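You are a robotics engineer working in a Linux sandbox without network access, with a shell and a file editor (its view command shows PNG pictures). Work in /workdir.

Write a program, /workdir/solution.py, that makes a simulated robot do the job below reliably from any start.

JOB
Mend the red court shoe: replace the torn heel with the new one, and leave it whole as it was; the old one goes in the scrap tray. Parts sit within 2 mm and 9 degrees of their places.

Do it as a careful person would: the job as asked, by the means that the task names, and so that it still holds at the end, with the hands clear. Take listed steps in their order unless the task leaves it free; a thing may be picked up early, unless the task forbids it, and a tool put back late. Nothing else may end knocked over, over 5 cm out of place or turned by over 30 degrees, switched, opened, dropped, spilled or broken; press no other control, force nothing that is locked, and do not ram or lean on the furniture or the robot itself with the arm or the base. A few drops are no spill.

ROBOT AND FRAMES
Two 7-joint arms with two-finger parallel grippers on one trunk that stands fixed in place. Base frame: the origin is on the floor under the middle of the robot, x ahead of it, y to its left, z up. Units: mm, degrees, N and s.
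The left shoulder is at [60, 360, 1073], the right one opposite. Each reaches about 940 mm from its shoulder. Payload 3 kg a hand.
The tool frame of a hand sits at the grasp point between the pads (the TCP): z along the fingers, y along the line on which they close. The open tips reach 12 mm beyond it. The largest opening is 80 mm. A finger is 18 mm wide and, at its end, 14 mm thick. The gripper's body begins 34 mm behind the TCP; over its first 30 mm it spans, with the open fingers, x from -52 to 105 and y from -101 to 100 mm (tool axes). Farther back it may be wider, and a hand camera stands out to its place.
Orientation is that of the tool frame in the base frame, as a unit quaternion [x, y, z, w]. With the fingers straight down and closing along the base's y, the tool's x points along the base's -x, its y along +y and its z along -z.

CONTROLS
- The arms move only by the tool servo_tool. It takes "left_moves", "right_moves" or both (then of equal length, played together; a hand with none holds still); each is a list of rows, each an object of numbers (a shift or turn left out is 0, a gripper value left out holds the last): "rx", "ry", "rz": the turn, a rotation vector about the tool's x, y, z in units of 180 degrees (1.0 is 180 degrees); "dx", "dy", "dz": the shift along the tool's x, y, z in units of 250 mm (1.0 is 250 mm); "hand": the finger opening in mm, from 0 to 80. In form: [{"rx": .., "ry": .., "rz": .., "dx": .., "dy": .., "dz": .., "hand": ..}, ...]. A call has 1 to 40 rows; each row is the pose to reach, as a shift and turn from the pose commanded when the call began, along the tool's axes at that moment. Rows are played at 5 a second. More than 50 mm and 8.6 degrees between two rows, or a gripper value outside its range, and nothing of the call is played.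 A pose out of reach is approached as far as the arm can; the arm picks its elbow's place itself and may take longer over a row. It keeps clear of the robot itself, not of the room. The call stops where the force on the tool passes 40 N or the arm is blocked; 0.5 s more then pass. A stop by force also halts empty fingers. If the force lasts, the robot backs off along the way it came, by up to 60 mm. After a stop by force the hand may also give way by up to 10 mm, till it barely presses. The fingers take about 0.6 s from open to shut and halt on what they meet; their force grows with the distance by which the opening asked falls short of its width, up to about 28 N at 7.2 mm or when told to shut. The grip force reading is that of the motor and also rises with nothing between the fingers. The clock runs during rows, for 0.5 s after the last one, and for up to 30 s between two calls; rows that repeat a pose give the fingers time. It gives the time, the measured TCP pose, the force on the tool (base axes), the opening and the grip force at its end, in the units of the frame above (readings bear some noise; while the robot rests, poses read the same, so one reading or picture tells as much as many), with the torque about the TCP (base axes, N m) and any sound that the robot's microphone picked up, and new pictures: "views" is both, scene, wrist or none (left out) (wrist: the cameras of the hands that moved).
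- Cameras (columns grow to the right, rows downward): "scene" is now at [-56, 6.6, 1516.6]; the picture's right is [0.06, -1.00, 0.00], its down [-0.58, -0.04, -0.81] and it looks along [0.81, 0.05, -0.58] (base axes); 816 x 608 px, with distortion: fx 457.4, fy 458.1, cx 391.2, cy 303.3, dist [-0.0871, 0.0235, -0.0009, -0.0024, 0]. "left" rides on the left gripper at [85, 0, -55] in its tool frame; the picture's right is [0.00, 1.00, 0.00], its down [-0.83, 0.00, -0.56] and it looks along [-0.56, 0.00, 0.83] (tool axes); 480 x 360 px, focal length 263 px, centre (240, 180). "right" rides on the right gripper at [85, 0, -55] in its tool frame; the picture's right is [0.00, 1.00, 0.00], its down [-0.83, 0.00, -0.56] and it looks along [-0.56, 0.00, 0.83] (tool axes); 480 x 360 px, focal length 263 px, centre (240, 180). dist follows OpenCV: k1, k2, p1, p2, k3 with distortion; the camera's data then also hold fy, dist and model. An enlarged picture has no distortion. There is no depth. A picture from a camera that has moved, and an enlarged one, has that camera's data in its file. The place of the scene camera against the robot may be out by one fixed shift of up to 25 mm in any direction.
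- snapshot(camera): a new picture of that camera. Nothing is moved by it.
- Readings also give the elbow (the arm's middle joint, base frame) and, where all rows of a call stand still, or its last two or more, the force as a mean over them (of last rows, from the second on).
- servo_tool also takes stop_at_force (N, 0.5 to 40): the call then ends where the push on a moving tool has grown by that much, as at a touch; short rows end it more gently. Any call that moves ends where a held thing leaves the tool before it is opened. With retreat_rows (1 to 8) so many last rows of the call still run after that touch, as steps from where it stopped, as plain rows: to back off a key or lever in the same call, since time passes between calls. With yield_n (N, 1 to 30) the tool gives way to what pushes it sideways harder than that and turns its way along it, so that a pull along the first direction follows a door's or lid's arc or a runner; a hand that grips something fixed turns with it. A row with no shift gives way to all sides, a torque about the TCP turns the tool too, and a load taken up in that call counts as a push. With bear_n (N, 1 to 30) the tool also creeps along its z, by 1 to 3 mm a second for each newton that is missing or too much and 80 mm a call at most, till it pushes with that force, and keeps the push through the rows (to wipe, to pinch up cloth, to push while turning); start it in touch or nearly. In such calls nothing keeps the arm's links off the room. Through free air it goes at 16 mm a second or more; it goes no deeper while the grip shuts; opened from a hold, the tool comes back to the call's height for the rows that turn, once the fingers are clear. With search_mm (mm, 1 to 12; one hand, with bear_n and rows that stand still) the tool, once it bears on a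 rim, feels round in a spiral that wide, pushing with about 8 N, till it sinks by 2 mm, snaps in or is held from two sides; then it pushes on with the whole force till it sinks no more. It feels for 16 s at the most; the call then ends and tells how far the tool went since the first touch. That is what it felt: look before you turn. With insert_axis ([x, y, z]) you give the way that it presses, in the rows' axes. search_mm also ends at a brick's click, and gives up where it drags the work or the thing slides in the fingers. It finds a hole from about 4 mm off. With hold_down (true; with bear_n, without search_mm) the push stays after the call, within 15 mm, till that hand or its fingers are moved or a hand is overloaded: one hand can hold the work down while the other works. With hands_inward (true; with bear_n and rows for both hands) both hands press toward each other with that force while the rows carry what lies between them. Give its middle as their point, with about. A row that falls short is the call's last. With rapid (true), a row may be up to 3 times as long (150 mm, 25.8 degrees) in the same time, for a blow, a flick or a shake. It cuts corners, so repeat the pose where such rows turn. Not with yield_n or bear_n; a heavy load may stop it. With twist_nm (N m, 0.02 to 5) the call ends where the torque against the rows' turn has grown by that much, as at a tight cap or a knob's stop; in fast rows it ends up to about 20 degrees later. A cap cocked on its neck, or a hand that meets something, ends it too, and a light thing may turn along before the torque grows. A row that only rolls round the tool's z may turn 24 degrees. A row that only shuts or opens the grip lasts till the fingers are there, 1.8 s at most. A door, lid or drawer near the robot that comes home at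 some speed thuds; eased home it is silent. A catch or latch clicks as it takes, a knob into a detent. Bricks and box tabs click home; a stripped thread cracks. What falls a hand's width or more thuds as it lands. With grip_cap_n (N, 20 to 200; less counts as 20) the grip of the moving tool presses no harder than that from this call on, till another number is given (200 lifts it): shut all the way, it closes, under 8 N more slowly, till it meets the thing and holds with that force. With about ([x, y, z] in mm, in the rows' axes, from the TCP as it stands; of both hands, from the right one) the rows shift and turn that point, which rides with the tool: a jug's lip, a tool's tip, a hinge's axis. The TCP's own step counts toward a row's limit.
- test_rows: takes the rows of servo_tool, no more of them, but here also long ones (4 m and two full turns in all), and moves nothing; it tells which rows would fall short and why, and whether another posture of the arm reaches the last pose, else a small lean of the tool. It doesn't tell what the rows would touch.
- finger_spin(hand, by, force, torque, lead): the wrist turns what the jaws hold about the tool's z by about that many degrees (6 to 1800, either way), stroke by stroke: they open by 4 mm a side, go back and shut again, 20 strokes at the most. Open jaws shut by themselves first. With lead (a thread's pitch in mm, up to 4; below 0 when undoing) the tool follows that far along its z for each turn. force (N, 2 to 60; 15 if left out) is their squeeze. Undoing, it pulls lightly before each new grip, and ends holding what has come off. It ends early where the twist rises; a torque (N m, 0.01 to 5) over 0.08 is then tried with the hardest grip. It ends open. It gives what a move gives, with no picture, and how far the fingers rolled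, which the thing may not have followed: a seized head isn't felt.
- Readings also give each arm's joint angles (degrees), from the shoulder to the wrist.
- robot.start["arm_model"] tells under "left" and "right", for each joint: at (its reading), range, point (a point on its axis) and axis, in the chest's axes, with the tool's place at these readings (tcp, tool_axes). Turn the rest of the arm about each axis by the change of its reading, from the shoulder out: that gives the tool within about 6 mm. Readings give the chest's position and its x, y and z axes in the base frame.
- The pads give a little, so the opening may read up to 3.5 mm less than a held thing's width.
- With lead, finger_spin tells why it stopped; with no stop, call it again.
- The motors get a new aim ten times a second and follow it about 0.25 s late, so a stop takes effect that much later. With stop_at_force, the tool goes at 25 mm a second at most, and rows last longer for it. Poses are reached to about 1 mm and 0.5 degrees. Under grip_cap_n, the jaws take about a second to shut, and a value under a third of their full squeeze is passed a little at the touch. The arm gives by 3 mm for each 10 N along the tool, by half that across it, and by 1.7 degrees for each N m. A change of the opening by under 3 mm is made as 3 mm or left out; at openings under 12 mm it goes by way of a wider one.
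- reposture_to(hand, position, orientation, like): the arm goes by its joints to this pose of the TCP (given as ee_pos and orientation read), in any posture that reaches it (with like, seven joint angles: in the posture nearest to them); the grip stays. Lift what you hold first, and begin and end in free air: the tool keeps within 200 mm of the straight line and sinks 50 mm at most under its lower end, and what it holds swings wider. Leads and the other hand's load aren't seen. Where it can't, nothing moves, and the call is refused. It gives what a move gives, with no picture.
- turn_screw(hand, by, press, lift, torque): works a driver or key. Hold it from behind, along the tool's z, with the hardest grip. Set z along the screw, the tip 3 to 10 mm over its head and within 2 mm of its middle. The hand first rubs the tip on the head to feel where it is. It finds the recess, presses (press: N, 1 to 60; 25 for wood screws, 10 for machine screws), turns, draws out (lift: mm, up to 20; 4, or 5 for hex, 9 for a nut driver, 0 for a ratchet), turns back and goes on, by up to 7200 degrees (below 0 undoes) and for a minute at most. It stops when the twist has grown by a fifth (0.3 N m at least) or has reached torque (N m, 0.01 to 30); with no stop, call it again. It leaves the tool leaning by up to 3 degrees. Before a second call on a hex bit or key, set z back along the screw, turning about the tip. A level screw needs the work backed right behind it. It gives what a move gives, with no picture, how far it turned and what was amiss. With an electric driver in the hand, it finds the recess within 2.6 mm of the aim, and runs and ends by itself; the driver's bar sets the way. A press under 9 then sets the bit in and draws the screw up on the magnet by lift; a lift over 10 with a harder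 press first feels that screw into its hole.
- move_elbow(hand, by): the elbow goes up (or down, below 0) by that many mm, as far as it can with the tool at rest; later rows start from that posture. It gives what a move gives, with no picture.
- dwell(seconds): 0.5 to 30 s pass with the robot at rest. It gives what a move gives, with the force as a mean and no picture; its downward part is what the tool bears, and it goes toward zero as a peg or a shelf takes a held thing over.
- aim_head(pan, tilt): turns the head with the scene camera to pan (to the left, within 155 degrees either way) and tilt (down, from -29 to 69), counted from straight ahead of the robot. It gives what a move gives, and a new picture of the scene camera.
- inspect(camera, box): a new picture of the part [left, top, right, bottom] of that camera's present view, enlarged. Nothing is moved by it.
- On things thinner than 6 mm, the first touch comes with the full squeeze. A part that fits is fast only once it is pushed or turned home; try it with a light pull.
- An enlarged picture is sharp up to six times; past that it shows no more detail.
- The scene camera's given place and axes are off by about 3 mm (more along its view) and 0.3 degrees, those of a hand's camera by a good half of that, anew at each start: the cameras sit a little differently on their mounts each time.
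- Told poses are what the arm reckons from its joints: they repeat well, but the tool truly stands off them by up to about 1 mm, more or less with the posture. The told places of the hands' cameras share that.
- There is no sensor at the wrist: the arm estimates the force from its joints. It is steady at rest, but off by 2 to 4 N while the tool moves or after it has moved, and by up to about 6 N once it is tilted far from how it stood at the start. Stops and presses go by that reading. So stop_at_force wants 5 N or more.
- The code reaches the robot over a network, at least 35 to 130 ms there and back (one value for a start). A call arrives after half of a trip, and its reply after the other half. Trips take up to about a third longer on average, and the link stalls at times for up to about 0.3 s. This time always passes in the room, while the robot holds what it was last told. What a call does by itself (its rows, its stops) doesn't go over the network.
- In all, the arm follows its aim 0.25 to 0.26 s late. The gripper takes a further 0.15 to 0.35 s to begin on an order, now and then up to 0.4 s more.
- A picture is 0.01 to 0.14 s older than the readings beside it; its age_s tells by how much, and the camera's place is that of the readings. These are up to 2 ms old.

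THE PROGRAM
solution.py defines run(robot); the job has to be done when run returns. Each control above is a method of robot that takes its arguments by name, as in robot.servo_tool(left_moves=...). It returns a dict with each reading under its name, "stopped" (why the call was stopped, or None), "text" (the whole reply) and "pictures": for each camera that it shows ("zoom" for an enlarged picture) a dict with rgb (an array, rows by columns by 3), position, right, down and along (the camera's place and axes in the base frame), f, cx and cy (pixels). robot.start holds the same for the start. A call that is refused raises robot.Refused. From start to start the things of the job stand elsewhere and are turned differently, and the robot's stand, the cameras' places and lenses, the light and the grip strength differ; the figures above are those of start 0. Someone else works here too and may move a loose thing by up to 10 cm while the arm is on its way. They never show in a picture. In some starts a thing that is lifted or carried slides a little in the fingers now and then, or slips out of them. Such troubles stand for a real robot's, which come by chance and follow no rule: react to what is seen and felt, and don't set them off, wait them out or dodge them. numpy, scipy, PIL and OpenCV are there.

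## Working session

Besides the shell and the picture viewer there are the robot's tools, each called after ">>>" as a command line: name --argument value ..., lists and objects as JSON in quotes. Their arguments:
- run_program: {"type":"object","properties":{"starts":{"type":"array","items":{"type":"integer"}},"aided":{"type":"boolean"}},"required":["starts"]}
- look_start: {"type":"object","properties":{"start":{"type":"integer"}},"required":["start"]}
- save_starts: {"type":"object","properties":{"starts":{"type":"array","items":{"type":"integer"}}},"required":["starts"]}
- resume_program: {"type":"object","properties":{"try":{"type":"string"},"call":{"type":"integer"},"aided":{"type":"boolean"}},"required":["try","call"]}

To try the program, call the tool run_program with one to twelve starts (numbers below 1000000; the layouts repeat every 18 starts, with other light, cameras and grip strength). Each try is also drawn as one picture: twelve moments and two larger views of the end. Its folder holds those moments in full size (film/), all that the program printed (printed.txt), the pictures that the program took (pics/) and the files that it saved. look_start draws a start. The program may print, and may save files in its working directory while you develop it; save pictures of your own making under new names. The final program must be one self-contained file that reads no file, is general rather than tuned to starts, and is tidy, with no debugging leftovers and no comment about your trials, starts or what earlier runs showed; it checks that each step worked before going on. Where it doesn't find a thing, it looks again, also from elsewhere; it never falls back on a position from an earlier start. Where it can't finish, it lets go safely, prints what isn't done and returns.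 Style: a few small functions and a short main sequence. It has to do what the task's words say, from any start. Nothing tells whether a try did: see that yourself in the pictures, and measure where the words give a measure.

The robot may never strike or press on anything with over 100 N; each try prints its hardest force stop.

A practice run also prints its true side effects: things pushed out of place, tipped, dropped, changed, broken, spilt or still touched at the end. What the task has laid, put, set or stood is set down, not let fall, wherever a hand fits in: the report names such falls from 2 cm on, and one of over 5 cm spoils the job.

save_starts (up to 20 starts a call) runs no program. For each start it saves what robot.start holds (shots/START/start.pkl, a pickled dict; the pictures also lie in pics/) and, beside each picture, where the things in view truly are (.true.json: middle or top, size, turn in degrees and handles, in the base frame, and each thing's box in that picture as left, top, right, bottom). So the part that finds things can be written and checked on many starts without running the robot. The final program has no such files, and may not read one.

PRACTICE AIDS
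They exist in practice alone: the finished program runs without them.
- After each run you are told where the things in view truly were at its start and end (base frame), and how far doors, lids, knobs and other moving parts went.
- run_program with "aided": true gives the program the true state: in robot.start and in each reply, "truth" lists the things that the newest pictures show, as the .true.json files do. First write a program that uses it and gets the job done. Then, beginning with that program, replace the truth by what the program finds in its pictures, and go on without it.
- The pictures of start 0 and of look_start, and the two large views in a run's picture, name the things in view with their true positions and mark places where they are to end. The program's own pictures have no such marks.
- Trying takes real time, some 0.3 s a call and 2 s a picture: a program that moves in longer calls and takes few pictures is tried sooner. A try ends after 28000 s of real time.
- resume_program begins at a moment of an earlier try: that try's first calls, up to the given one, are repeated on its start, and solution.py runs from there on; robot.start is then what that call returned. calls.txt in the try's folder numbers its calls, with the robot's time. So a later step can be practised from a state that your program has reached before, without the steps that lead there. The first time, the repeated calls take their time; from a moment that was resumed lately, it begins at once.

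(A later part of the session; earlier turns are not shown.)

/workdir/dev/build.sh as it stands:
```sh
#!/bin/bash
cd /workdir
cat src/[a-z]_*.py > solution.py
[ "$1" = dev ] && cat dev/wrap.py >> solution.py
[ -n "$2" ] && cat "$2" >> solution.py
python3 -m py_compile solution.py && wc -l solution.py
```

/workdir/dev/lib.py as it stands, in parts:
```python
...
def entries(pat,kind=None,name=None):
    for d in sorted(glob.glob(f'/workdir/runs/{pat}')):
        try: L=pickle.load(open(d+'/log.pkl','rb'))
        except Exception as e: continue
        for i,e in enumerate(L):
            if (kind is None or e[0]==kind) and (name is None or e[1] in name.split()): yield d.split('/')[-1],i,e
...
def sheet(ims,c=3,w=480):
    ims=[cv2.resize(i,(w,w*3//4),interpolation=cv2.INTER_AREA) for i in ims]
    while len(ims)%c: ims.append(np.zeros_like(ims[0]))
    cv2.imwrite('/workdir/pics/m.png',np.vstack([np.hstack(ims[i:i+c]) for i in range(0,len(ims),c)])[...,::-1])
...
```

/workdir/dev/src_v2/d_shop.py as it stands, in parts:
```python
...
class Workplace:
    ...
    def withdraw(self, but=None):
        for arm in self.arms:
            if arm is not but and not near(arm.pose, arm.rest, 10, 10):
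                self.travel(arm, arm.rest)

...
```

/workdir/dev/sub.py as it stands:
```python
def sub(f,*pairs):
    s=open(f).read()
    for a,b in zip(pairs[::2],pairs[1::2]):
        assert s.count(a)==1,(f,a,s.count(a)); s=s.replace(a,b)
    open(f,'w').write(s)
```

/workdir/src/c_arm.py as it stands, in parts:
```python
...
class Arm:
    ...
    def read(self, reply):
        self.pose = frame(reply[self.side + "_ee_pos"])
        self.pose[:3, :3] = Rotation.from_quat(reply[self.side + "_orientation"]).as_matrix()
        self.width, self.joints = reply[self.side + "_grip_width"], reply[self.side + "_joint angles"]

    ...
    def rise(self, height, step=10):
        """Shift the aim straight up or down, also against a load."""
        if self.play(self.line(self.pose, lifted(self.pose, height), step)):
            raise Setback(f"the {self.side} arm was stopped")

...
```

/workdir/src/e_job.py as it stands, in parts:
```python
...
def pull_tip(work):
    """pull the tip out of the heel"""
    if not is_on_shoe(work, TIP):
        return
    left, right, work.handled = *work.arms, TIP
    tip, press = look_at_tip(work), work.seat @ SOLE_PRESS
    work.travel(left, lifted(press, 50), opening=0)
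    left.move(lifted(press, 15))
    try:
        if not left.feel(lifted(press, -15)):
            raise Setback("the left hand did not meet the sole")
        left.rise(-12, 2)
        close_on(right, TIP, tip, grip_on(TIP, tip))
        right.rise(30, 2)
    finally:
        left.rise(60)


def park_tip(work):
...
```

>>> run_program --starts '[0,1,2,3,4,5,6,7,9,10,11,12]' --aided true

```text
start 0: the program ran to its end; ended at 47 s after 26 calls; force stops 1, the hardest at 40 N; side effects: re tip is still touched; picture: runs/031_start0/film.png
truly, at the start (base frame, mm): new heel middle [657.0, 96.0, 873.0], turned -39.0 degrees; small heel tip middle [761.0, -126.0, 1006.0], turned 90.0 degrees; torn heel middle [761.0, -126.0, 984.0], turned 90.0 degrees; scrap tray top [700.0, -228.0, 854.0], turned -93.0 degrees; red court shoe middle [762.0, -35.0, 945.0], turned 90.0 degrees; scrap tray middle [700.0, -228.0, 864.0], turned -93.0 degrees
truly, at the end (base frame, mm): new heel middle [657.0, 96.0, 873.0], turned -39.0 degrees; small heel tip middle [704.0, -108.0, 1020.0], turned 29.0 degrees; torn heel middle [761.0, -126.0, 984.0], turned 90.0 degrees; scrap tray top [700.0, -228.0, 854.0], turned -93.0 degrees; red court shoe middle [762.0, -35.0, 945.0], turned 90.0 degrees; drilled block middle [663.0, -54.0, 862.0], turned -57.0 degrees; scrap tray middle [700.0, -228.0, 864.0], turned -93.0 degrees; leaflet middle [940.0, -48.0, 983.0], turned -91.0 degrees; top stock chest drawer middle [755.0, 50.0, 723.0], slid to 0.0 (shut 0.0, open 343.0)
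truly, parts that move: top stock chest drawer slides from 0 (shut) to 343 (open) mm: 0 at the start, 0 to 0 on the way, 0 at the end
EXC Setback('the right arm did not reach its goal')

start 1: the program ran to its end; ended at 44 s after 26 calls; force stops 1, the hardest at 41 N; side effects: re tip is still touched; picture: runs/031_start1/film.png
truly, at the start (base frame, mm): new heel middle [719.0, 233.0, 873.0], turned -90.0 degrees; small heel tip middle [761.0, -27.0, 1006.0], turned 90.0 degrees; torn heel middle [761.0, -26.0, 984.0], turned 90.0 degrees; scrap tray top [731.0, -136.0, 854.0], turned -87.0 degrees; scrap tray middle [731.0, -136.0, 864.0], turned -87.0 degrees; red court shoe middle [762.0, 65.0, 945.0], turned 90.0 degrees
truly, at the end (base frame, mm): new heel middle [719.0, 233.0, 873.0], turned -90.0 degrees; small heel tip middle [739.0, 29.0, 1045.0], turned 75.0 degrees; torn heel middle [761.0, -26.0, 984.0], turned 90.0 degrees; scrap tray top [731.0, -136.0, 854.0], turned -87.0 degrees; red court shoe middle [762.0, 64.0, 945.0], turned 90.0 degrees; leaflet middle [940.0, 107.0, 983.0], turned -90.0 degrees; drilled block middle [656.0, 93.0, 862.0], turned -93.0 degrees; scrap tray middle [731.0, -136.0, 864.0], turned -87.0 degrees; top stock chest drawer middle [755.0, 150.0, 723.0], slid to 0.0 (shut 0.0, open 343.0)
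truly, parts that move: top stock chest drawer slides from 0 (shut) to 343 (open) mm: 0 at the start, 0 to 0 on the way, 0 at the end
EXC Setback('the right arm did not reach its goal')

start 2: the program ran to its end; ended at 46 s after 26 calls; force stops 1, the hardest at 40 N; side effects: re tip is still touched; picture: runs/031_start2/film.png
truly, at the start (base frame, mm): new heel middle [614.0, 83.0, 873.0], turned 123.0 degrees; small heel tip middle [711.0, -76.0, 1006.0], turned 90.0 degrees; torn heel middle [711.0, -76.0, 984.0], turned 90.0 degrees; scrap tray top [665.0, -190.0, 854.0], turned -91.0 degrees; red court shoe middle [712.0, 15.0, 945.0], turned 90.0 degrees; scrap tray middle [665.0, -190.0, 864.0], turned -91.0 degrees; drilled block middle [620.0, -58.0, 862.0], turned -76.0 degrees; leaflet middle [880.0, 48.0, 983.0], turned -88.0 degrees
truly, at the end (base frame, mm): new heel middle [614.0, 83.0, 873.0], turned 123.0 degrees; small heel tip middle [647.0, -34.0, 1032.0], turned 38.0 degrees; torn heel middle [711.0, -76.0, 984.0], turned 90.0 degrees; scrap tray top [665.0, -190.0, 854.0], turned -91.0 degrees; red court shoe middle [712.0, 15.0, 945.0], turned 90.0 degrees; drilled block middle [620.0, -58.0, 862.0], turned -76.0 degrees; leaflet middle [880.0, 48.0, 983.0], turned -88.0 degrees; scrap tray middle [665.0, -190.0, 864.0], turned -91.0 degrees; top stock chest drawer middle [705.0, 100.0, 723.0], slid to 0.0 (shut 0.0, open 343.0)
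truly, parts that move: top stock chest drawer slides from 0 (shut) to 343 (open) mm: 0 at the start, 0 to 0 on the way, 0 at the end
EXC Setback('the right arm did not reach its goal')

start 3: the program ran to its end; ended at 45 s after 26 calls; force stops 0; side effects: re tip is still touched; picture: runs/031_start3/film.png
truly, at the start (base frame, mm): new heel middle [606.0, 148.0, 873.0], turned -50.0 degrees; small heel tip middle [711.0, -27.0, 1006.0], turned 90.0 degrees; torn heel middle [711.0, -26.0, 984.0], turned 90.0 degrees; scrap tray top [679.0, -135.0, 854.0], turned -89.0 degrees; scrap tray middle [679.0, -135.0, 864.0], turned -89.0 degrees; red court shoe middle [712.0, 65.0, 945.0], turned 90.0 degrees; drilled block middle [607.0, 59.0, 862.0], turned -66.0 degrees
truly, at the end (base frame, mm): new heel middle [606.0, 148.0, 873.0], turned -50.0 degrees; small heel tip middle [698.0, 5.0, 1033.0], turned 79.0 degrees; torn heel middle [711.0, -26.0, 984.0], turned 90.0 degrees; scrap tray top [679.0, -135.0, 854.0], turned -89.0 degrees; red court shoe middle [712.0, 64.0, 945.0], turned 90.0 degrees; leaflet middle [873.0, 107.0, 983.0], turned -90.0 degrees; drilled block middle [607.0, 59.0, 862.0], turned -66.0 degrees; scrap tray middle [679.0, -135.0, 864.0], turned -89.0 degrees; top stock chest drawer middle [705.0, 150.0, 723.0], slid to 0.0 (shut 0.0, open 343.0)
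truly, parts that move: top stock chest drawer slides from 0 (shut) to 343 (open) mm: 0 at the start, 0 to 0 on the way, 0 at the end
EXC Setback('the right arm did not reach its goal')

start 4: the program ran to its end; ended at 95 s after 56 calls; force stops 0; side effects: none; picture: runs/031_start4/film.png
truly, at the start (base frame, mm): new heel middle [676.0, 137.0, 873.0], turned -27.0 degrees; small heel tip middle [711.0, -176.0, 1006.0], turned 90.0 degrees; torn heel middle [711.0, -176.0, 984.0], turned 90.0 degrees; scrap tray top [702.0, -279.0, 854.0], turned -86.0 degrees; scrap tray middle [702.0, -279.0, 864.0], turned -86.0 degrees; red court shoe middle [712.0, -85.0, 945.0], turned 90.0 degrees; drilled block middle [606.0, -144.0, 862.0], turned -67.0 degrees
truly, at the end (base frame, mm): new heel middle [676.0, 137.0, 873.0], turned -27.0 degrees; small heel tip middle [687.0, -207.0, 866.0], turned 51.0 degrees; torn heel middle [711.0, -176.0, 984.0], turned 90.0 degrees; scrap tray top [702.0, -279.0, 854.0], turned -86.0 degrees; red court shoe middle [712.0, -85.0, 945.0], turned 90.0 degrees; scrap tray middle [702.0, -279.0, 864.0], turned -86.0 degrees; drilled block middle [606.0, -144.0, 862.0], turned -67.0 degrees; leaflet middle [899.0, -102.0, 983.0], turned -90.0 degrees; top stock chest drawer middle [705.0, 0.0, 723.0], slid to 0.0 (shut 0.0, open 343.0)
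truly, parts that move: top stock chest drawer slides from 0 (shut) to 343 (open) mm: 0 at the start, 0 to 0 on the way, 0 at the end

start 5: the program ran to its end; ended at 50 s after 28 calls; force stops 0; side effects: re tip is still touched; picture: runs/031_start5/film.png
truly, at the start (base frame, mm): new heel middle [729.0, 179.0, 873.0], turned -50.0 degrees; small heel tip middle [711.0, -177.0, 1006.0], turned 90.0 degrees; torn heel middle [711.0, -176.0, 984.0], turned 90.0 degrees; scrap tray top [643.0, -291.0, 854.0], turned -95.0 degrees; red court shoe middle [712.0, -85.0, 945.0], turned 90.0 degrees; scrap tray middle [643.0, -291.0, 864.0], turned -95.0 degrees; drilled block middle [598.0, -150.0, 862.0], turned -73.0 degrees
truly, at the end (base frame, mm): new heel middle [729.0, 179.0, 873.0], turned -50.0 degrees; small heel tip middle [679.0, -167.0, 1028.0], turned 63.0 degrees; torn heel middle [711.0, -176.0, 984.0], turned 90.0 degrees; scrap tray top [643.0, -291.0, 854.0], turned -95.0 degrees; red court shoe middle [712.0, -86.0, 945.0], turned 90.0 degrees; drilled block middle [598.0, -150.0, 862.0], turned -73.0 degrees; leaflet middle [891.0, -109.0, 983.0], turned -90.0 degrees; scrap tray middle [643.0, -291.0, 864.0], turned -95.0 degrees; top stock chest drawer middle [705.0, 0.0, 723.0], slid to 0.0 (shut 0.0, open 343.0)
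truly, parts that move: top stock chest drawer slides from 0 (shut) to 343 (open) mm: 0 at the start, 0 to 0 on the way, 0 at the end
EXC Setback('the right arm did not reach its goal')

start 6: the program ran to its end; ended at 44 s after 26 calls; force stops 0; side effects: re tip is still touched; picture: runs/031_start6/film.png
truly, at the start (base frame, mm): new heel middle [725.0, 230.0, 873.0], turned 80.0 degrees; small heel tip middle [761.0, -77.0, 1006.0], turned 90.0 degrees; torn heel middle [761.0, -76.0, 984.0], turned 90.0 degrees; scrap tray top [713.0, -185.0, 854.0], turned -81.0 degrees; scrap tray middle [713.0, -185.0, 864.0], turned -81.0 degrees
truly, at the end (base frame, mm): new heel middle [725.0, 230.0, 873.0], turned 80.0 degrees; small heel tip middle [733.0, -21.0, 1034.0], turned 62.0 degrees; torn heel middle [761.0, -76.0, 984.0], turned 90.0 degrees; scrap tray top [713.0, -185.0, 854.0], turned -81.0 degrees; red court shoe middle [762.0, 14.0, 945.0], turned 90.0 degrees; drilled block middle [666.0, 1.0, 862.0], turned -111.0 degrees; leaflet middle [934.0, -5.0, 983.0], turned -94.0 degrees; scrap tray middle [713.0, -185.0, 864.0], turned -81.0 degrees; top stock chest drawer middle [755.0, 100.0, 723.0], slid to 0.0 (shut 0.0, open 343.0)
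truly, parts that move: top stock chest drawer slides from 0 (shut) to 343 (open) mm: 0 at the start, 0 to 0 on the way, 0 at the end
EXC Setback('the right arm did not reach its goal')

start 7: the program ran to its end; ended at 46 s after 26 calls; force stops 1, the hardest at 40 N; side effects: re tip is still touched; picture: runs/031_start7/film.png
truly, at the start (base frame, mm): new heel middle [639.0, 225.0, 873.0], turned 131.0 degrees; small heel tip middle [711.0, -77.0, 1006.0], turned 90.0 degrees; torn heel middle [711.0, -76.0, 984.0], turned 90.0 degrees; scrap tray top [674.0, -186.0, 854.0], turned -97.0 degrees; scrap tray middle [674.0, -186.0, 864.0], turned -97.0 degrees; red court shoe middle [712.0, 15.0, 945.0], turned 90.0 degrees
truly, at the end (base frame, mm): new heel middle [639.0, 225.0, 873.0], turned 131.0 degrees; small heel tip middle [654.0, -38.0, 1032.0], turned 48.0 degrees; torn heel middle [711.0, -76.0, 984.0], turned 90.0 degrees; scrap tray top [674.0, -186.0, 854.0], turned -97.0 degrees; red court shoe middle [712.0, 15.0, 945.0], turned 90.0 degrees; drilled block middle [607.0, 46.0, 862.0], turned -67.0 degrees; leaflet middle [878.0, -21.0, 983.0], turned -90.0 degrees; scrap tray middle [674.0, -186.0, 864.0], turned -97.0 degrees; top stock chest drawer middle [705.0, 100.0, 723.0], slid to 0.0 (shut 0.0, open 343.0)
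truly, parts that move: top stock chest drawer slides from 0 (shut) to 343 (open) mm: 0 at the start, 0 to 0 on the way, 0 at the end
EXC Setback('the right arm did not reach its goal')

start 9: the program ran to its end; ended at 95 s after 56 calls; force stops 0; side effects: none; picture: runs/031_start9/film.png
truly, at the start (base frame, mm): new heel middle [683.0, 289.0, 873.0], turned 65.0 degrees; small heel tip middle [711.0, -27.0, 1006.0], turned 90.0 degrees; torn heel middle [711.0, -26.0, 984.0], turned 90.0 degrees; scrap tray top [637.0, -130.0, 854.0], turned -91.0 degrees; red court shoe middle [712.0, 65.0, 945.0], turned 90.0 degrees; drilled block middle [602.0, 101.0, 862.0], turned -69.0 degrees; scrap tray middle [637.0, -130.0, 864.0], turned -91.0 degrees
truly, at the end (base frame, mm): new heel middle [683.0, 289.0, 873.0], turned 65.0 degrees; small heel tip middle [671.0, -72.0, 862.0], turned -42.0 degrees; torn heel middle [711.0, -26.0, 984.0], turned 90.0 degrees; scrap tray top [637.0, -130.0, 854.0], turned -91.0 degrees; red court shoe middle [712.0, 65.0, 945.0], turned 90.0 degrees; scrap tray middle [637.0, -130.0, 864.0], turned -91.0 degrees; drilled block middle [602.0, 101.0, 862.0], turned -69.0 degrees; leaflet middle [887.0, 147.0, 983.0], turned -93.0 degrees; top stock chest drawer middle [705.0, 150.0, 723.0], slid to 0.0 (shut 0.0, open 343.0)
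truly, parts that move: top stock chest drawer slides from 0 (shut) to 343 (open) mm: 0 at the start, 0 to 0 on the way, 0 at the end

start 10: the program ran to its end; ended at 46 s after 26 calls; force stops 0; side effects: re tip is still touched; picture: runs/031_start10/film.png
truly, at the start (base frame, mm): new heel middle [693.0, 215.0, 873.0], turned 75.0 degrees; small heel tip middle [761.0, -77.0, 1006.0], turned 90.0 degrees; torn heel middle [761.0, -76.0, 984.0], turned 90.0 degrees; scrap tray top [724.0, -190.0, 854.0], turned -94.0 degrees; scrap tray middle [724.0, -190.0, 864.0], turned -94.0 degrees; red court shoe middle [762.0, 15.0, 945.0], turned 90.0 degrees; drilled block middle [654.0, -59.0, 862.0], turned -75.0 degrees
truly, at the end (base frame, mm): new heel middle [693.0, 215.0, 873.0], turned 75.0 degrees; small heel tip middle [736.0, -25.0, 1037.0], turned 58.0 degrees; torn heel middle [761.0, -76.0, 984.0], turned 90.0 degrees; scrap tray top [724.0, -190.0, 854.0], turned -94.0 degrees; red court shoe middle [762.0, 15.0, 945.0], turned 90.0 degrees; drilled block middle [654.0, -59.0, 862.0], turned -75.0 degrees; leaflet middle [944.0, 92.0, 983.0], turned -92.0 degrees; scrap tray middle [724.0, -190.0, 864.0], turned -94.0 degrees; top stock chest drawer middle [755.0, 100.0, 723.0], slid to 0.0 (shut 0.0, open 343.0)
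truly, parts that move: top stock chest drawer slides from 0 (shut) to 343 (open) mm: 0 at the start, 0 to 0 on the way, 0 at the end
EXC Setback('the right arm did not reach its goal')

start 11: the program ran to its end; ended at 48 s after 26 calls; force stops 0; side effects: re tip is still touched; picture: runs/031_start11/film.png
truly, at the start (base frame, mm): new heel middle [719.0, 189.0, 873.0], turned 87.0 degrees; small heel tip middle [761.0, -77.0, 1006.0], turned 90.0 degrees; torn heel middle [761.0, -76.0, 984.0], turned 90.0 degrees; scrap tray top [722.0, -192.0, 854.0], turned -96.0 degrees; red court shoe middle [762.0, 15.0, 945.0], turned 90.0 degrees; scrap tray middle [722.0, -192.0, 864.0], turned -96.0 degrees; drilled block middle [667.0, 3.0, 862.0], turned -89.0 degrees
truly, at the end (base frame, mm): new heel middle [719.0, 189.0, 873.0], turned 87.0 degrees; small heel tip middle [732.0, -79.0, 1033.0], turned 62.0 degrees; torn heel middle [761.0, -76.0, 984.0], turned 90.0 degrees; scrap tray top [722.0, -192.0, 854.0], turned -96.0 degrees; red court shoe middle [762.0, 14.0, 945.0], turned 90.0 degrees; drilled block middle [667.0, 3.0, 862.0], turned -89.0 degrees; leaflet middle [940.0, 31.0, 983.0], turned -90.0 degrees; scrap tray middle [722.0, -192.0, 864.0], turned -96.0 degrees; top stock chest drawer middle [755.0, 100.0, 723.0], slid to 0.0 (shut 0.0, open 343.0)
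truly, parts that move: top stock chest drawer slides from 0 (shut) to 343 (open) mm: 0 at the start, 0 to 0 on the way, 0 at the end
EXC Setback('the right arm did not reach its goal')

start 12: the program ran to its end; ended at 45 s after 26 calls; force stops 0; side effects: re tip is still touched; picture: runs/031_start12/film.png
truly, at the start (base frame, mm): new heel middle [710.0, 162.0, 873.0], turned 54.0 degrees; small heel tip middle [761.0, -127.0, 1006.0], turned 90.0 degrees; torn heel middle [761.0, -126.0, 984.0], turned 90.0 degrees; scrap tray top [736.0, -233.0, 854.0], turned -94.0 degrees; red court shoe middle [762.0, -35.0, 945.0], turned 90.0 degrees; drilled block middle [649.0, -98.0, 862.0], turned -83.0 degrees; leaflet middle [931.0, -50.0, 983.0], turned -89.0 degrees; scrap tray middle [736.0, -233.0, 864.0], turned -94.0 degrees
truly, at the end (base frame, mm): new heel middle [710.0, 162.0, 873.0], turned 54.0 degrees; small heel tip middle [728.0, -120.0, 1032.0], turned 69.0 degrees; torn heel middle [762.0, -126.0, 984.0], turned 90.0 degrees; scrap tray top [736.0, -233.0, 854.0], turned -94.0 degrees; red court shoe middle [762.0, -35.0, 945.0], turned 90.0 degrees; drilled block middle [649.0, -98.0, 862.0], turned -83.0 degrees; leaflet middle [931.0, -50.0, 983.0], turned -89.0 degrees; scrap tray middle [736.0, -233.0, 864.0], turned -94.0 degrees; top stock chest drawer middle [755.0, 50.0, 723.0], slid to 0.0 (shut 0.0, open 343.0)
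truly, parts that move: top stock chest drawer slides from 0 (shut) to 343 (open) mm: 0 at the start, 0 to 0 on the way, 0 at the end
EXC Setback('the right arm did not reach its goal')
```

```bash
cd /workdir; ls runs/031_start0/film | tail -4; tail -12 runs/031_start0/log.txt | cut -c1-200 | head -4; python3 - <<'E'
import cv2,glob,numpy as np
ims=[cv2.resize(cv2.imread(sorted(glob.glob(f'/workdir/runs/031_start{s}/film/*'))[11]),(560,420)) for s in (0,7)]
cv2.imwrite('/workdir/pics/m.png',np.hstack(ims))
E
```

```text
08_37s.png
09_37s.png
10_43s.png
11_47s.png
    try: (globals().get("_custom") or _run)(P)
         ~~~~~~~~~~~~~~~~~~~~~~~~~~~~~~~~~~^^^
  File "solution.py", line 1044, in _custom
    work.travel(right, goal)
```

View /workdir/pics/m.png

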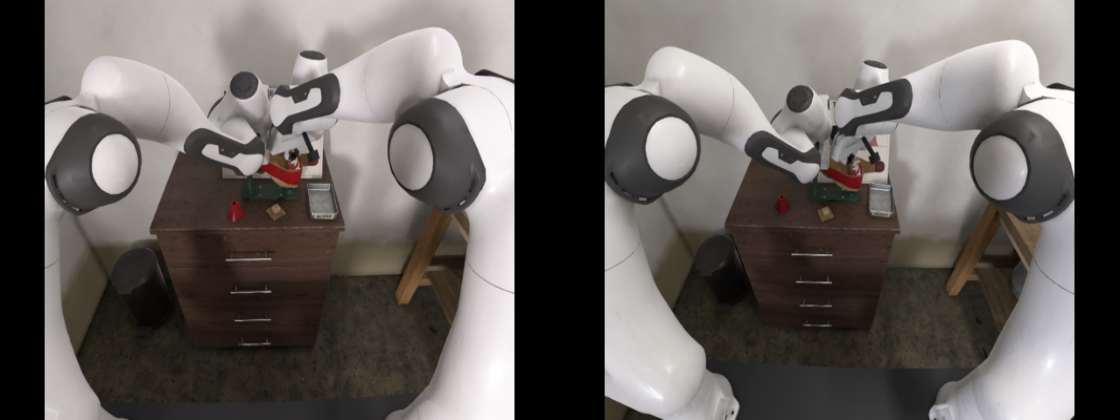

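```bash
cd /workdir; python3 - <<'E'
exec(open('dev/sub.py').read())
sub('src/e_job.py','''        left.rise(60)
''','''        left.rise(60)
        work.withdraw(but=right)
''')
E
dev/build.sh dev dev/x5.py
```

```text
1058 solution.py
```

>>> run_program --starts '[0,1,2,3,5,6,7,10,11,12]' --aided true

```text
start 0: the program ran to its end; ended at 95 s after 56 calls; force stops 0; side effects: none; picture: runs/032_start0/film.png
truly, at the start (base frame, mm): new heel middle [657.0, 96.0, 873.0], turned -39.0 degrees; small heel tip middle [761.0, -126.0, 1006.0], turned 90.0 degrees; torn heel middle [761.0, -126.0, 984.0], turned 90.0 degrees; scrap tray top [700.0, -228.0, 854.0], turned -93.0 degrees; red court shoe middle [762.0, -35.0, 945.0], turned 90.0 degrees; scrap tray middle [700.0, -228.0, 864.0], turned -93.0 degrees
truly, at the end (base frame, mm): new heel middle [657.0, 96.0, 873.0], turned -39.0 degrees; small heel tip middle [730.0, -86.0, 873.0], turned -177.0 degrees; torn heel middle [761.0, -126.0, 984.0], turned 90.0 degrees; scrap tray top [700.0, -228.0, 854.0], turned -93.0 degrees; red court shoe middle [762.0, -35.0, 945.0], turned 90.0 degrees; drilled block middle [663.0, -54.0, 862.0], turned -57.0 degrees; scrap tray middle [700.0, -228.0, 864.0], turned -93.0 degrees; leaflet middle [940.0, -48.0, 983.0], turned -91.0 degrees; top stock chest drawer middle [755.0, 50.0, 723.0], slid to 0.0 (shut 0.0, open 343.0)
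truly, parts that move: top stock chest drawer slides from 0 (shut) to 343 (open) mm: 0 at the start, 0 to 0 on the way, 0 at the end

start 1: the program ran to its end; ended at 97 s after 50 calls; force stops 0; side effects: re tip on the floor; picture: runs/032_start1/film.png
truly, at the start (base frame, mm): new heel middle [719.0, 233.0, 873.0], turned -90.0 degrees; small heel tip middle [761.0, -27.0, 1006.0], turned 90.0 degrees; torn heel middle [761.0, -26.0, 984.0], turned 90.0 degrees; scrap tray top [731.0, -136.0, 854.0], turned -87.0 degrees; scrap tray middle [731.0, -136.0, 864.0], turned -87.0 degrees; red court shoe middle [762.0, 65.0, 945.0], turned 90.0 degrees
truly, at the end (base frame, mm): new heel middle [719.0, 233.0, 873.0], turned -90.0 degrees; small heel tip middle [-445.0, 829.0, 12.0], turned 158.0 degrees; torn heel middle [761.0, -26.0, 984.0], turned 90.0 degrees; scrap tray top [731.0, -136.0, 854.0], turned -87.0 degrees
truly, parts that move: top stock chest drawer slides from 0 (shut) to 343 (open) mm: 0 at the start, 0 to 0 on the way, 0 at the end
EXC Setback('the right arm cannot follow its way: row 1 steps farther than a row can; nothing moved')

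start 2: the program ran to its end; ended at 93 s after 56 calls; force stops 0; side effects: none; picture: runs/032_start2/film.png
truly, at the start (base frame, mm): new heel middle [614.0, 83.0, 873.0], turned 123.0 degrees; small heel tip middle [711.0, -76.0, 1006.0], turned 90.0 degrees; torn heel middle [711.0, -76.0, 984.0], turned 90.0 degrees; scrap tray top [665.0, -190.0, 854.0], turned -91.0 degrees; red court shoe middle [712.0, 15.0, 945.0], turned 90.0 degrees; scrap tray middle [665.0, -190.0, 864.0], turned -91.0 degrees; drilled block middle [620.0, -58.0, 862.0], turned -76.0 degrees; leaflet middle [880.0, 48.0, 983.0], turned -88.0 degrees
truly, at the end (base frame, mm): new heel middle [614.0, 83.0, 873.0], turned 123.0 degrees; small heel tip middle [657.0, -13.0, 864.0], turned 62.0 degrees; torn heel middle [711.0, -76.0, 984.0], turned 90.0 degrees; scrap tray top [665.0, -190.0, 854.0], turned -91.0 degrees; red court shoe middle [712.0, 15.0, 945.0], turned 90.0 degrees; drilled block middle [620.0, -58.0, 862.0], turned -76.0 degrees; leaflet middle [880.0, 48.0, 983.0], turned -88.0 degrees; scrap tray middle [665.0, -190.0, 864.0], turned -91.0 degrees; top stock chest drawer middle [705.0, 100.0, 723.0], slid to 0.0 (shut 0.0, open 343.0)
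truly, parts that move: top stock chest drawer slides from 0 (shut) to 343 (open) mm: 0 at the start, 0 to 0 on the way, 0 at the end; second stock chest drawer slides from 0 (shut) to 343 (open) mm: 0 at the start, 0 to 0 on the way, 0 at the end

start 3: the program ran to its end; ended at 98 s after 50 calls; force stops 0; side effects: re tip on the floor; picture: runs/032_start3/film.png
truly, at the start (base frame, mm): new heel middle [606.0, 148.0, 873.0], turned -50.0 degrees; small heel tip middle [711.0, -27.0, 1006.0], turned 90.0 degrees; torn heel middle [711.0, -26.0, 984.0], turned 90.0 degrees; scrap tray top [679.0, -135.0, 854.0], turned -89.0 degrees; scrap tray middle [679.0, -135.0, 864.0], turned -89.0 degrees; red court shoe middle [712.0, 65.0, 945.0], turned 90.0 degrees; drilled block middle [607.0, 59.0, 862.0], turned -66.0 degrees
truly, at the end (base frame, mm): new heel middle [606.0, 148.0, 873.0], turned -50.0 degrees; small heel tip middle [-1137.0, -257.0, 7.0], turned 73.0 degrees; torn heel middle [711.0, -26.0, 984.0], turned 90.0 degrees; scrap tray top [679.0, -135.0, 854.0], turned -89.0 degrees
truly, parts that move: top stock chest drawer slides from 0 (shut) to 343 (open) mm: 0 at the start, 0 to 0 on the way, 0 at the end
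EXC Setback('the right arm cannot follow its way: row 1 steps farther than a row can; nothing moved')

start 5: the program ran to its end; ended at 101 s after 58 calls; force stops 0; side effects: none; picture: runs/032_start5/film.png
truly, at the start (base frame, mm): new heel middle [729.0, 179.0, 873.0], turned -50.0 degrees; small heel tip middle [711.0, -177.0, 1006.0], turned 90.0 degrees; torn heel middle [711.0, -176.0, 984.0], turned 90.0 degrees; scrap tray top [643.0, -291.0, 854.0], turned -95.0 degrees; red court shoe middle [712.0, -85.0, 945.0], turned 90.0 degrees; scrap tray middle [643.0, -291.0, 864.0], turned -95.0 degrees; drilled block middle [598.0, -150.0, 862.0], turned -73.0 degrees
truly, at the end (base frame, mm): new heel middle [729.0, 179.0, 873.0], turned -50.0 degrees; small heel tip middle [582.0, -90.0, 860.0], turned 165.0 degrees; torn heel middle [711.0, -176.0, 984.0], turned 90.0 degrees; scrap tray top [643.0, -291.0, 854.0], turned -95.0 degrees; red court shoe middle [712.0, -85.0, 945.0], turned 90.0 degrees; drilled block middle [598.0, -150.0, 862.0], turned -73.0 degrees; scrap tray middle [643.0, -291.0, 864.0], turned -95.0 degrees; leaflet middle [891.0, -109.0, 983.0], turned -90.0 degrees; top stock chest drawer middle [705.0, 0.0, 723.0], slid to 0.0 (shut 0.0, open 343.0)
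truly, parts that move: top stock chest drawer slides from 0 (shut) to 343 (open) mm: 0 at the start, 0 to 0 on the way, 0 at the end; second stock chest drawer slides from 0 (shut) to 343 (open) mm: 0 at the start, 0 to 0 on the way, 0 at the end

start 6: the program ran to its end; ended at 94 s after 56 calls; force stops 0; side effects: none; picture: runs/032_start6/film.png
truly, at the start (base frame, mm): new heel middle [725.0, 230.0, 873.0], turned 80.0 degrees; small heel tip middle [761.0, -77.0, 1006.0], turned 90.0 degrees; torn heel middle [761.0, -76.0, 984.0], turned 90.0 degrees; scrap tray top [713.0, -185.0, 854.0], turned -81.0 degrees; scrap tray middle [713.0, -185.0, 864.0], turned -81.0 degrees
truly, at the end (base frame, mm): new heel middle [725.0, 230.0, 873.0], turned 80.0 degrees; small heel tip middle [706.0, 101.0, 864.0], turned 54.0 degrees; torn heel middle [761.0, -76.0, 984.0], turned 90.0 degrees; scrap tray top [713.0, -185.0, 854.0], turned -81.0 degrees; red court shoe middle [762.0, 15.0, 945.0], turned 90.0 degrees; drilled block middle [666.0, 1.0, 862.0], turned -111.0 degrees; scrap tray middle [713.0, -185.0, 864.0], turned -81.0 degrees; leaflet middle [934.0, -5.0, 983.0], turned -94.0 degrees; top stock chest drawer middle [755.0, 100.0, 723.0], slid to 0.0 (shut 0.0, open 343.0)
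truly, parts that move: top stock chest drawer slides from 0 (shut) to 343 (open) mm: 0 at the start, 0 to 0 on the way, 0 at the end

start 7: the program ran to its end; ended at 94 s after 56 calls; force stops 0; side effects: none; picture: runs/032_start7/film.png
truly, at the start (base frame, mm): new heel middle [639.0, 225.0, 873.0], turned 131.0 degrees; small heel tip middle [711.0, -77.0, 1006.0], turned 90.0 degrees; torn heel middle [711.0, -76.0, 984.0], turned 90.0 degrees; scrap tray top [674.0, -186.0, 854.0], turned -97.0 degrees; scrap tray middle [674.0, -186.0, 864.0], turned -97.0 degrees; red court shoe middle [712.0, 15.0, 945.0], turned 90.0 degrees
truly, at the end (base frame, mm): new heel middle [639.0, 225.0, 873.0], turned 131.0 degrees; small heel tip middle [604.0, -5.0, 860.0], turned -106.0 degrees; torn heel middle [711.0, -76.0, 984.0], turned 90.0 degrees; scrap tray top [674.0, -186.0, 854.0], turned -97.0 degrees; red court shoe middle [712.0, 15.0, 945.0], turned 90.0 degrees; drilled block middle [607.0, 46.0, 862.0], turned -67.0 degrees; scrap tray middle [674.0, -186.0, 864.0], turned -97.0 degrees; leaflet middle [878.0, -21.0, 983.0], turned -90.0 degrees; top stock chest drawer middle [705.0, 100.0, 723.0], slid to 0.0 (shut 0.0, open 343.0)
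truly, parts that move: top stock chest drawer slides from 0 (shut) to 343 (open) mm: 0 at the start, 0 to 0 on the way, 0 at the end; second stock chest drawer slides from 0 (shut) to 343 (open) mm: 0 at the start, 0 to 0 on the way, 0 at the end

start 10: the program ran to its end; ended at 98 s after 56 calls; force stops 0; side effects: none; picture: runs/032_start10/film.png
truly, at the start (base frame, mm): new heel middle [693.0, 215.0, 873.0], turned 75.0 degrees; small heel tip middle [761.0, -77.0, 1006.0], turned 90.0 degrees; torn heel middle [761.0, -76.0, 984.0], turned 90.0 degrees; scrap tray top [724.0, -190.0, 854.0], turned -94.0 degrees; scrap tray middle [724.0, -190.0, 864.0], turned -94.0 degrees; red court shoe middle [762.0, 15.0, 945.0], turned 90.0 degrees; drilled block middle [654.0, -59.0, 862.0], turned -75.0 degrees
truly, at the end (base frame, mm): new heel middle [693.0, 215.0, 873.0], turned 75.0 degrees; small heel tip middle [705.0, 98.0, 863.0], turned 18.0 degrees; torn heel middle [761.0, -76.0, 984.0], turned 90.0 degrees; scrap tray top [724.0, -190.0, 854.0], turned -94.0 degrees; red court shoe middle [762.0, 14.0, 945.0], turned 90.0 degrees; drilled block middle [654.0, -59.0, 862.0], turned -75.0 degrees; scrap tray middle [724.0, -190.0, 864.0], turned -94.0 degrees; leaflet middle [944.0, 92.0, 983.0], turned -92.0 degrees; top stock chest drawer middle [755.0, 100.0, 723.0], slid to 0.0 (shut 0.0, open 343.0)
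truly, parts that move: top stock chest drawer slides from 0 (shut) to 343 (open) mm: 0 at the start, 0 to 0 on the way, 0 at the end

start 11: the program ran to its end; ended at 102 s after 50 calls; force stops 0; side effects: re tip on the floor; picture: runs/032_start11/film.png
truly, at the start (base frame, mm): new heel middle [719.0, 189.0, 873.0], turned 87.0 degrees; small heel tip middle [761.0, -77.0, 1006.0], turned 90.0 degrees; torn heel middle [761.0, -76.0, 984.0], turned 90.0 degrees; scrap tray top [722.0, -192.0, 854.0], turned -96.0 degrees; red court shoe middle [762.0, 15.0, 945.0], turned 90.0 degrees; scrap tray middle [722.0, -192.0, 864.0], turned -96.0 degrees; drilled block middle [667.0, 3.0, 862.0], turned -89.0 degrees
truly, at the end (base frame, mm): new heel middle [719.0, 189.0, 873.0], turned 87.0 degrees; small heel tip middle [-2051.0, -290.0, 8.0], turned -81.0 degrees; torn heel middle [761.0, -76.0, 984.0], turned 91.0 degrees; scrap tray top [722.0, -192.0, 854.0], turned -96.0 degrees
truly, parts that move: top stock chest drawer slides from 0 (shut) to 343 (open) mm: 0 at the start, 0 to 0 on the way, 0 at the end
EXC Setback('the right arm cannot follow its way: row 1 steps farther than a row can; nothing moved')

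start 12: the program ran to its end; ended at 96 s after 50 calls; force stops 0; side effects: re tip on the floor; picture: runs/032_start12/film.png
truly, at the start (base frame, mm): new heel middle [710.0, 162.0, 873.0], turned 54.0 degrees; small heel tip middle [761.0, -127.0, 1006.0], turned 90.0 degrees; torn heel middle [761.0, -126.0, 984.0], turned 90.0 degrees; scrap tray top [736.0, -233.0, 854.0], turned -94.0 degrees; red court shoe middle [762.0, -35.0, 945.0], turned 90.0 degrees; drilled block middle [649.0, -98.0, 862.0], turned -83.0 degrees; leaflet middle [931.0, -50.0, 983.0], turned -89.0 degrees; scrap tray middle [736.0, -233.0, 864.0], turned -94.0 degrees
truly, at the end (base frame, mm): new heel middle [710.0, 162.0, 873.0], turned 54.0 degrees; torn heel middle [761.0, -126.0, 984.0], turned 90.0 degrees; scrap tray top [736.0, -233.0, 854.0], turned -94.0 degrees
truly, parts that move: top stock chest drawer slides from 0 (shut) to 343 (open) mm: 0 at the start, 0 to 0 on the way, 0 at the end
EXC Setback('the right arm cannot follow its way: row 1 steps farther than a row can; nothing moved')
```

```bash
cd /workdir; for r in runs/031_start{4,9} runs/032_*; do echo $(basename $r) $(grep 'DROP\|TRUTH' $r/log.txt | cut -c1-70 | sed 's/  */ /g'); done; cat > /tmp/t.py <<'E'
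exec(open('dev/lib.py').read())
ims=[]
for r,i,e in entries('03[12]_*','close'):
    o=e[-1]['small heel tip']; im=e[2][1]['rgb'].copy(); cv2.putText(im,f"{r} {o['centre']} t{o['tilt']}",(4,22),0,.7,(255,255,0),2); ims.append(im)
sheet(ims,4,420)
E
python3 /tmp/t.py
```

```text
031_start4 DROP at [ 637.3 -196.8 1001. ] ypr [ 27.2 -11.9 -0. ] TRUTH truth@56 [ 687. -207. 866.] y51 t149
031_start9 DROP at [595.9 -32.9 998.9] ypr [ 9.1 -11.9 -0. ] TRUTH truth@56 [671. -72. 862.] y-42 t90
032_start0 DROP at [ 701.5 -101.1 1023.1] ypr [ 28.6 -11.9 0.1] TRUTH truth@56 [730. -86. 873.] y-177 t90
032_start1 DROP at [ 677.1 154. 1032.9] ypr [ 57.9 -12.2 0.1]
032_start10 DROP at [ 679.7 81.2 1023.9] ypr [ 14.4 -11.8 0. ] TRUTH truth@56 [705. 98. 863.] y18 t90
032_start11 DROP at [ 600.5 -104.3 1013.7] ypr [18.8 50. 0.2]
032_start12 DROP at [ 600. -108.1 1022.1] ypr [30.3 49.9 -0.1]
032_start2 DROP at [610.3 4.6 975.8] ypr [ 24.1 -11.9 -0.1] TRUTH truth@56 [657. -13. 864.] y62 t159
032_start3 DROP at [ 510. 33.6 1018.9] ypr [34.3 50.1 0.1]
032_start5 DROP at [ 614.3 -127.3 1024.8] ypr [ 7.6 50. 0. ] TRUTH truth@58 [582. -90. 860.] y165 t180
032_start6 DROP at [657.6 103.8 988.4] ypr [ 21.2 -12. -0.1] TRUTH truth@56 [706. 101. 864.] y54 t160
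032_start7 DROP at [ 616.4 0.2 1007.1] ypr [ 38.2 -11.7 -0.2] TRUTH truth@56 [604. -5. 860.] y-106 t180
```

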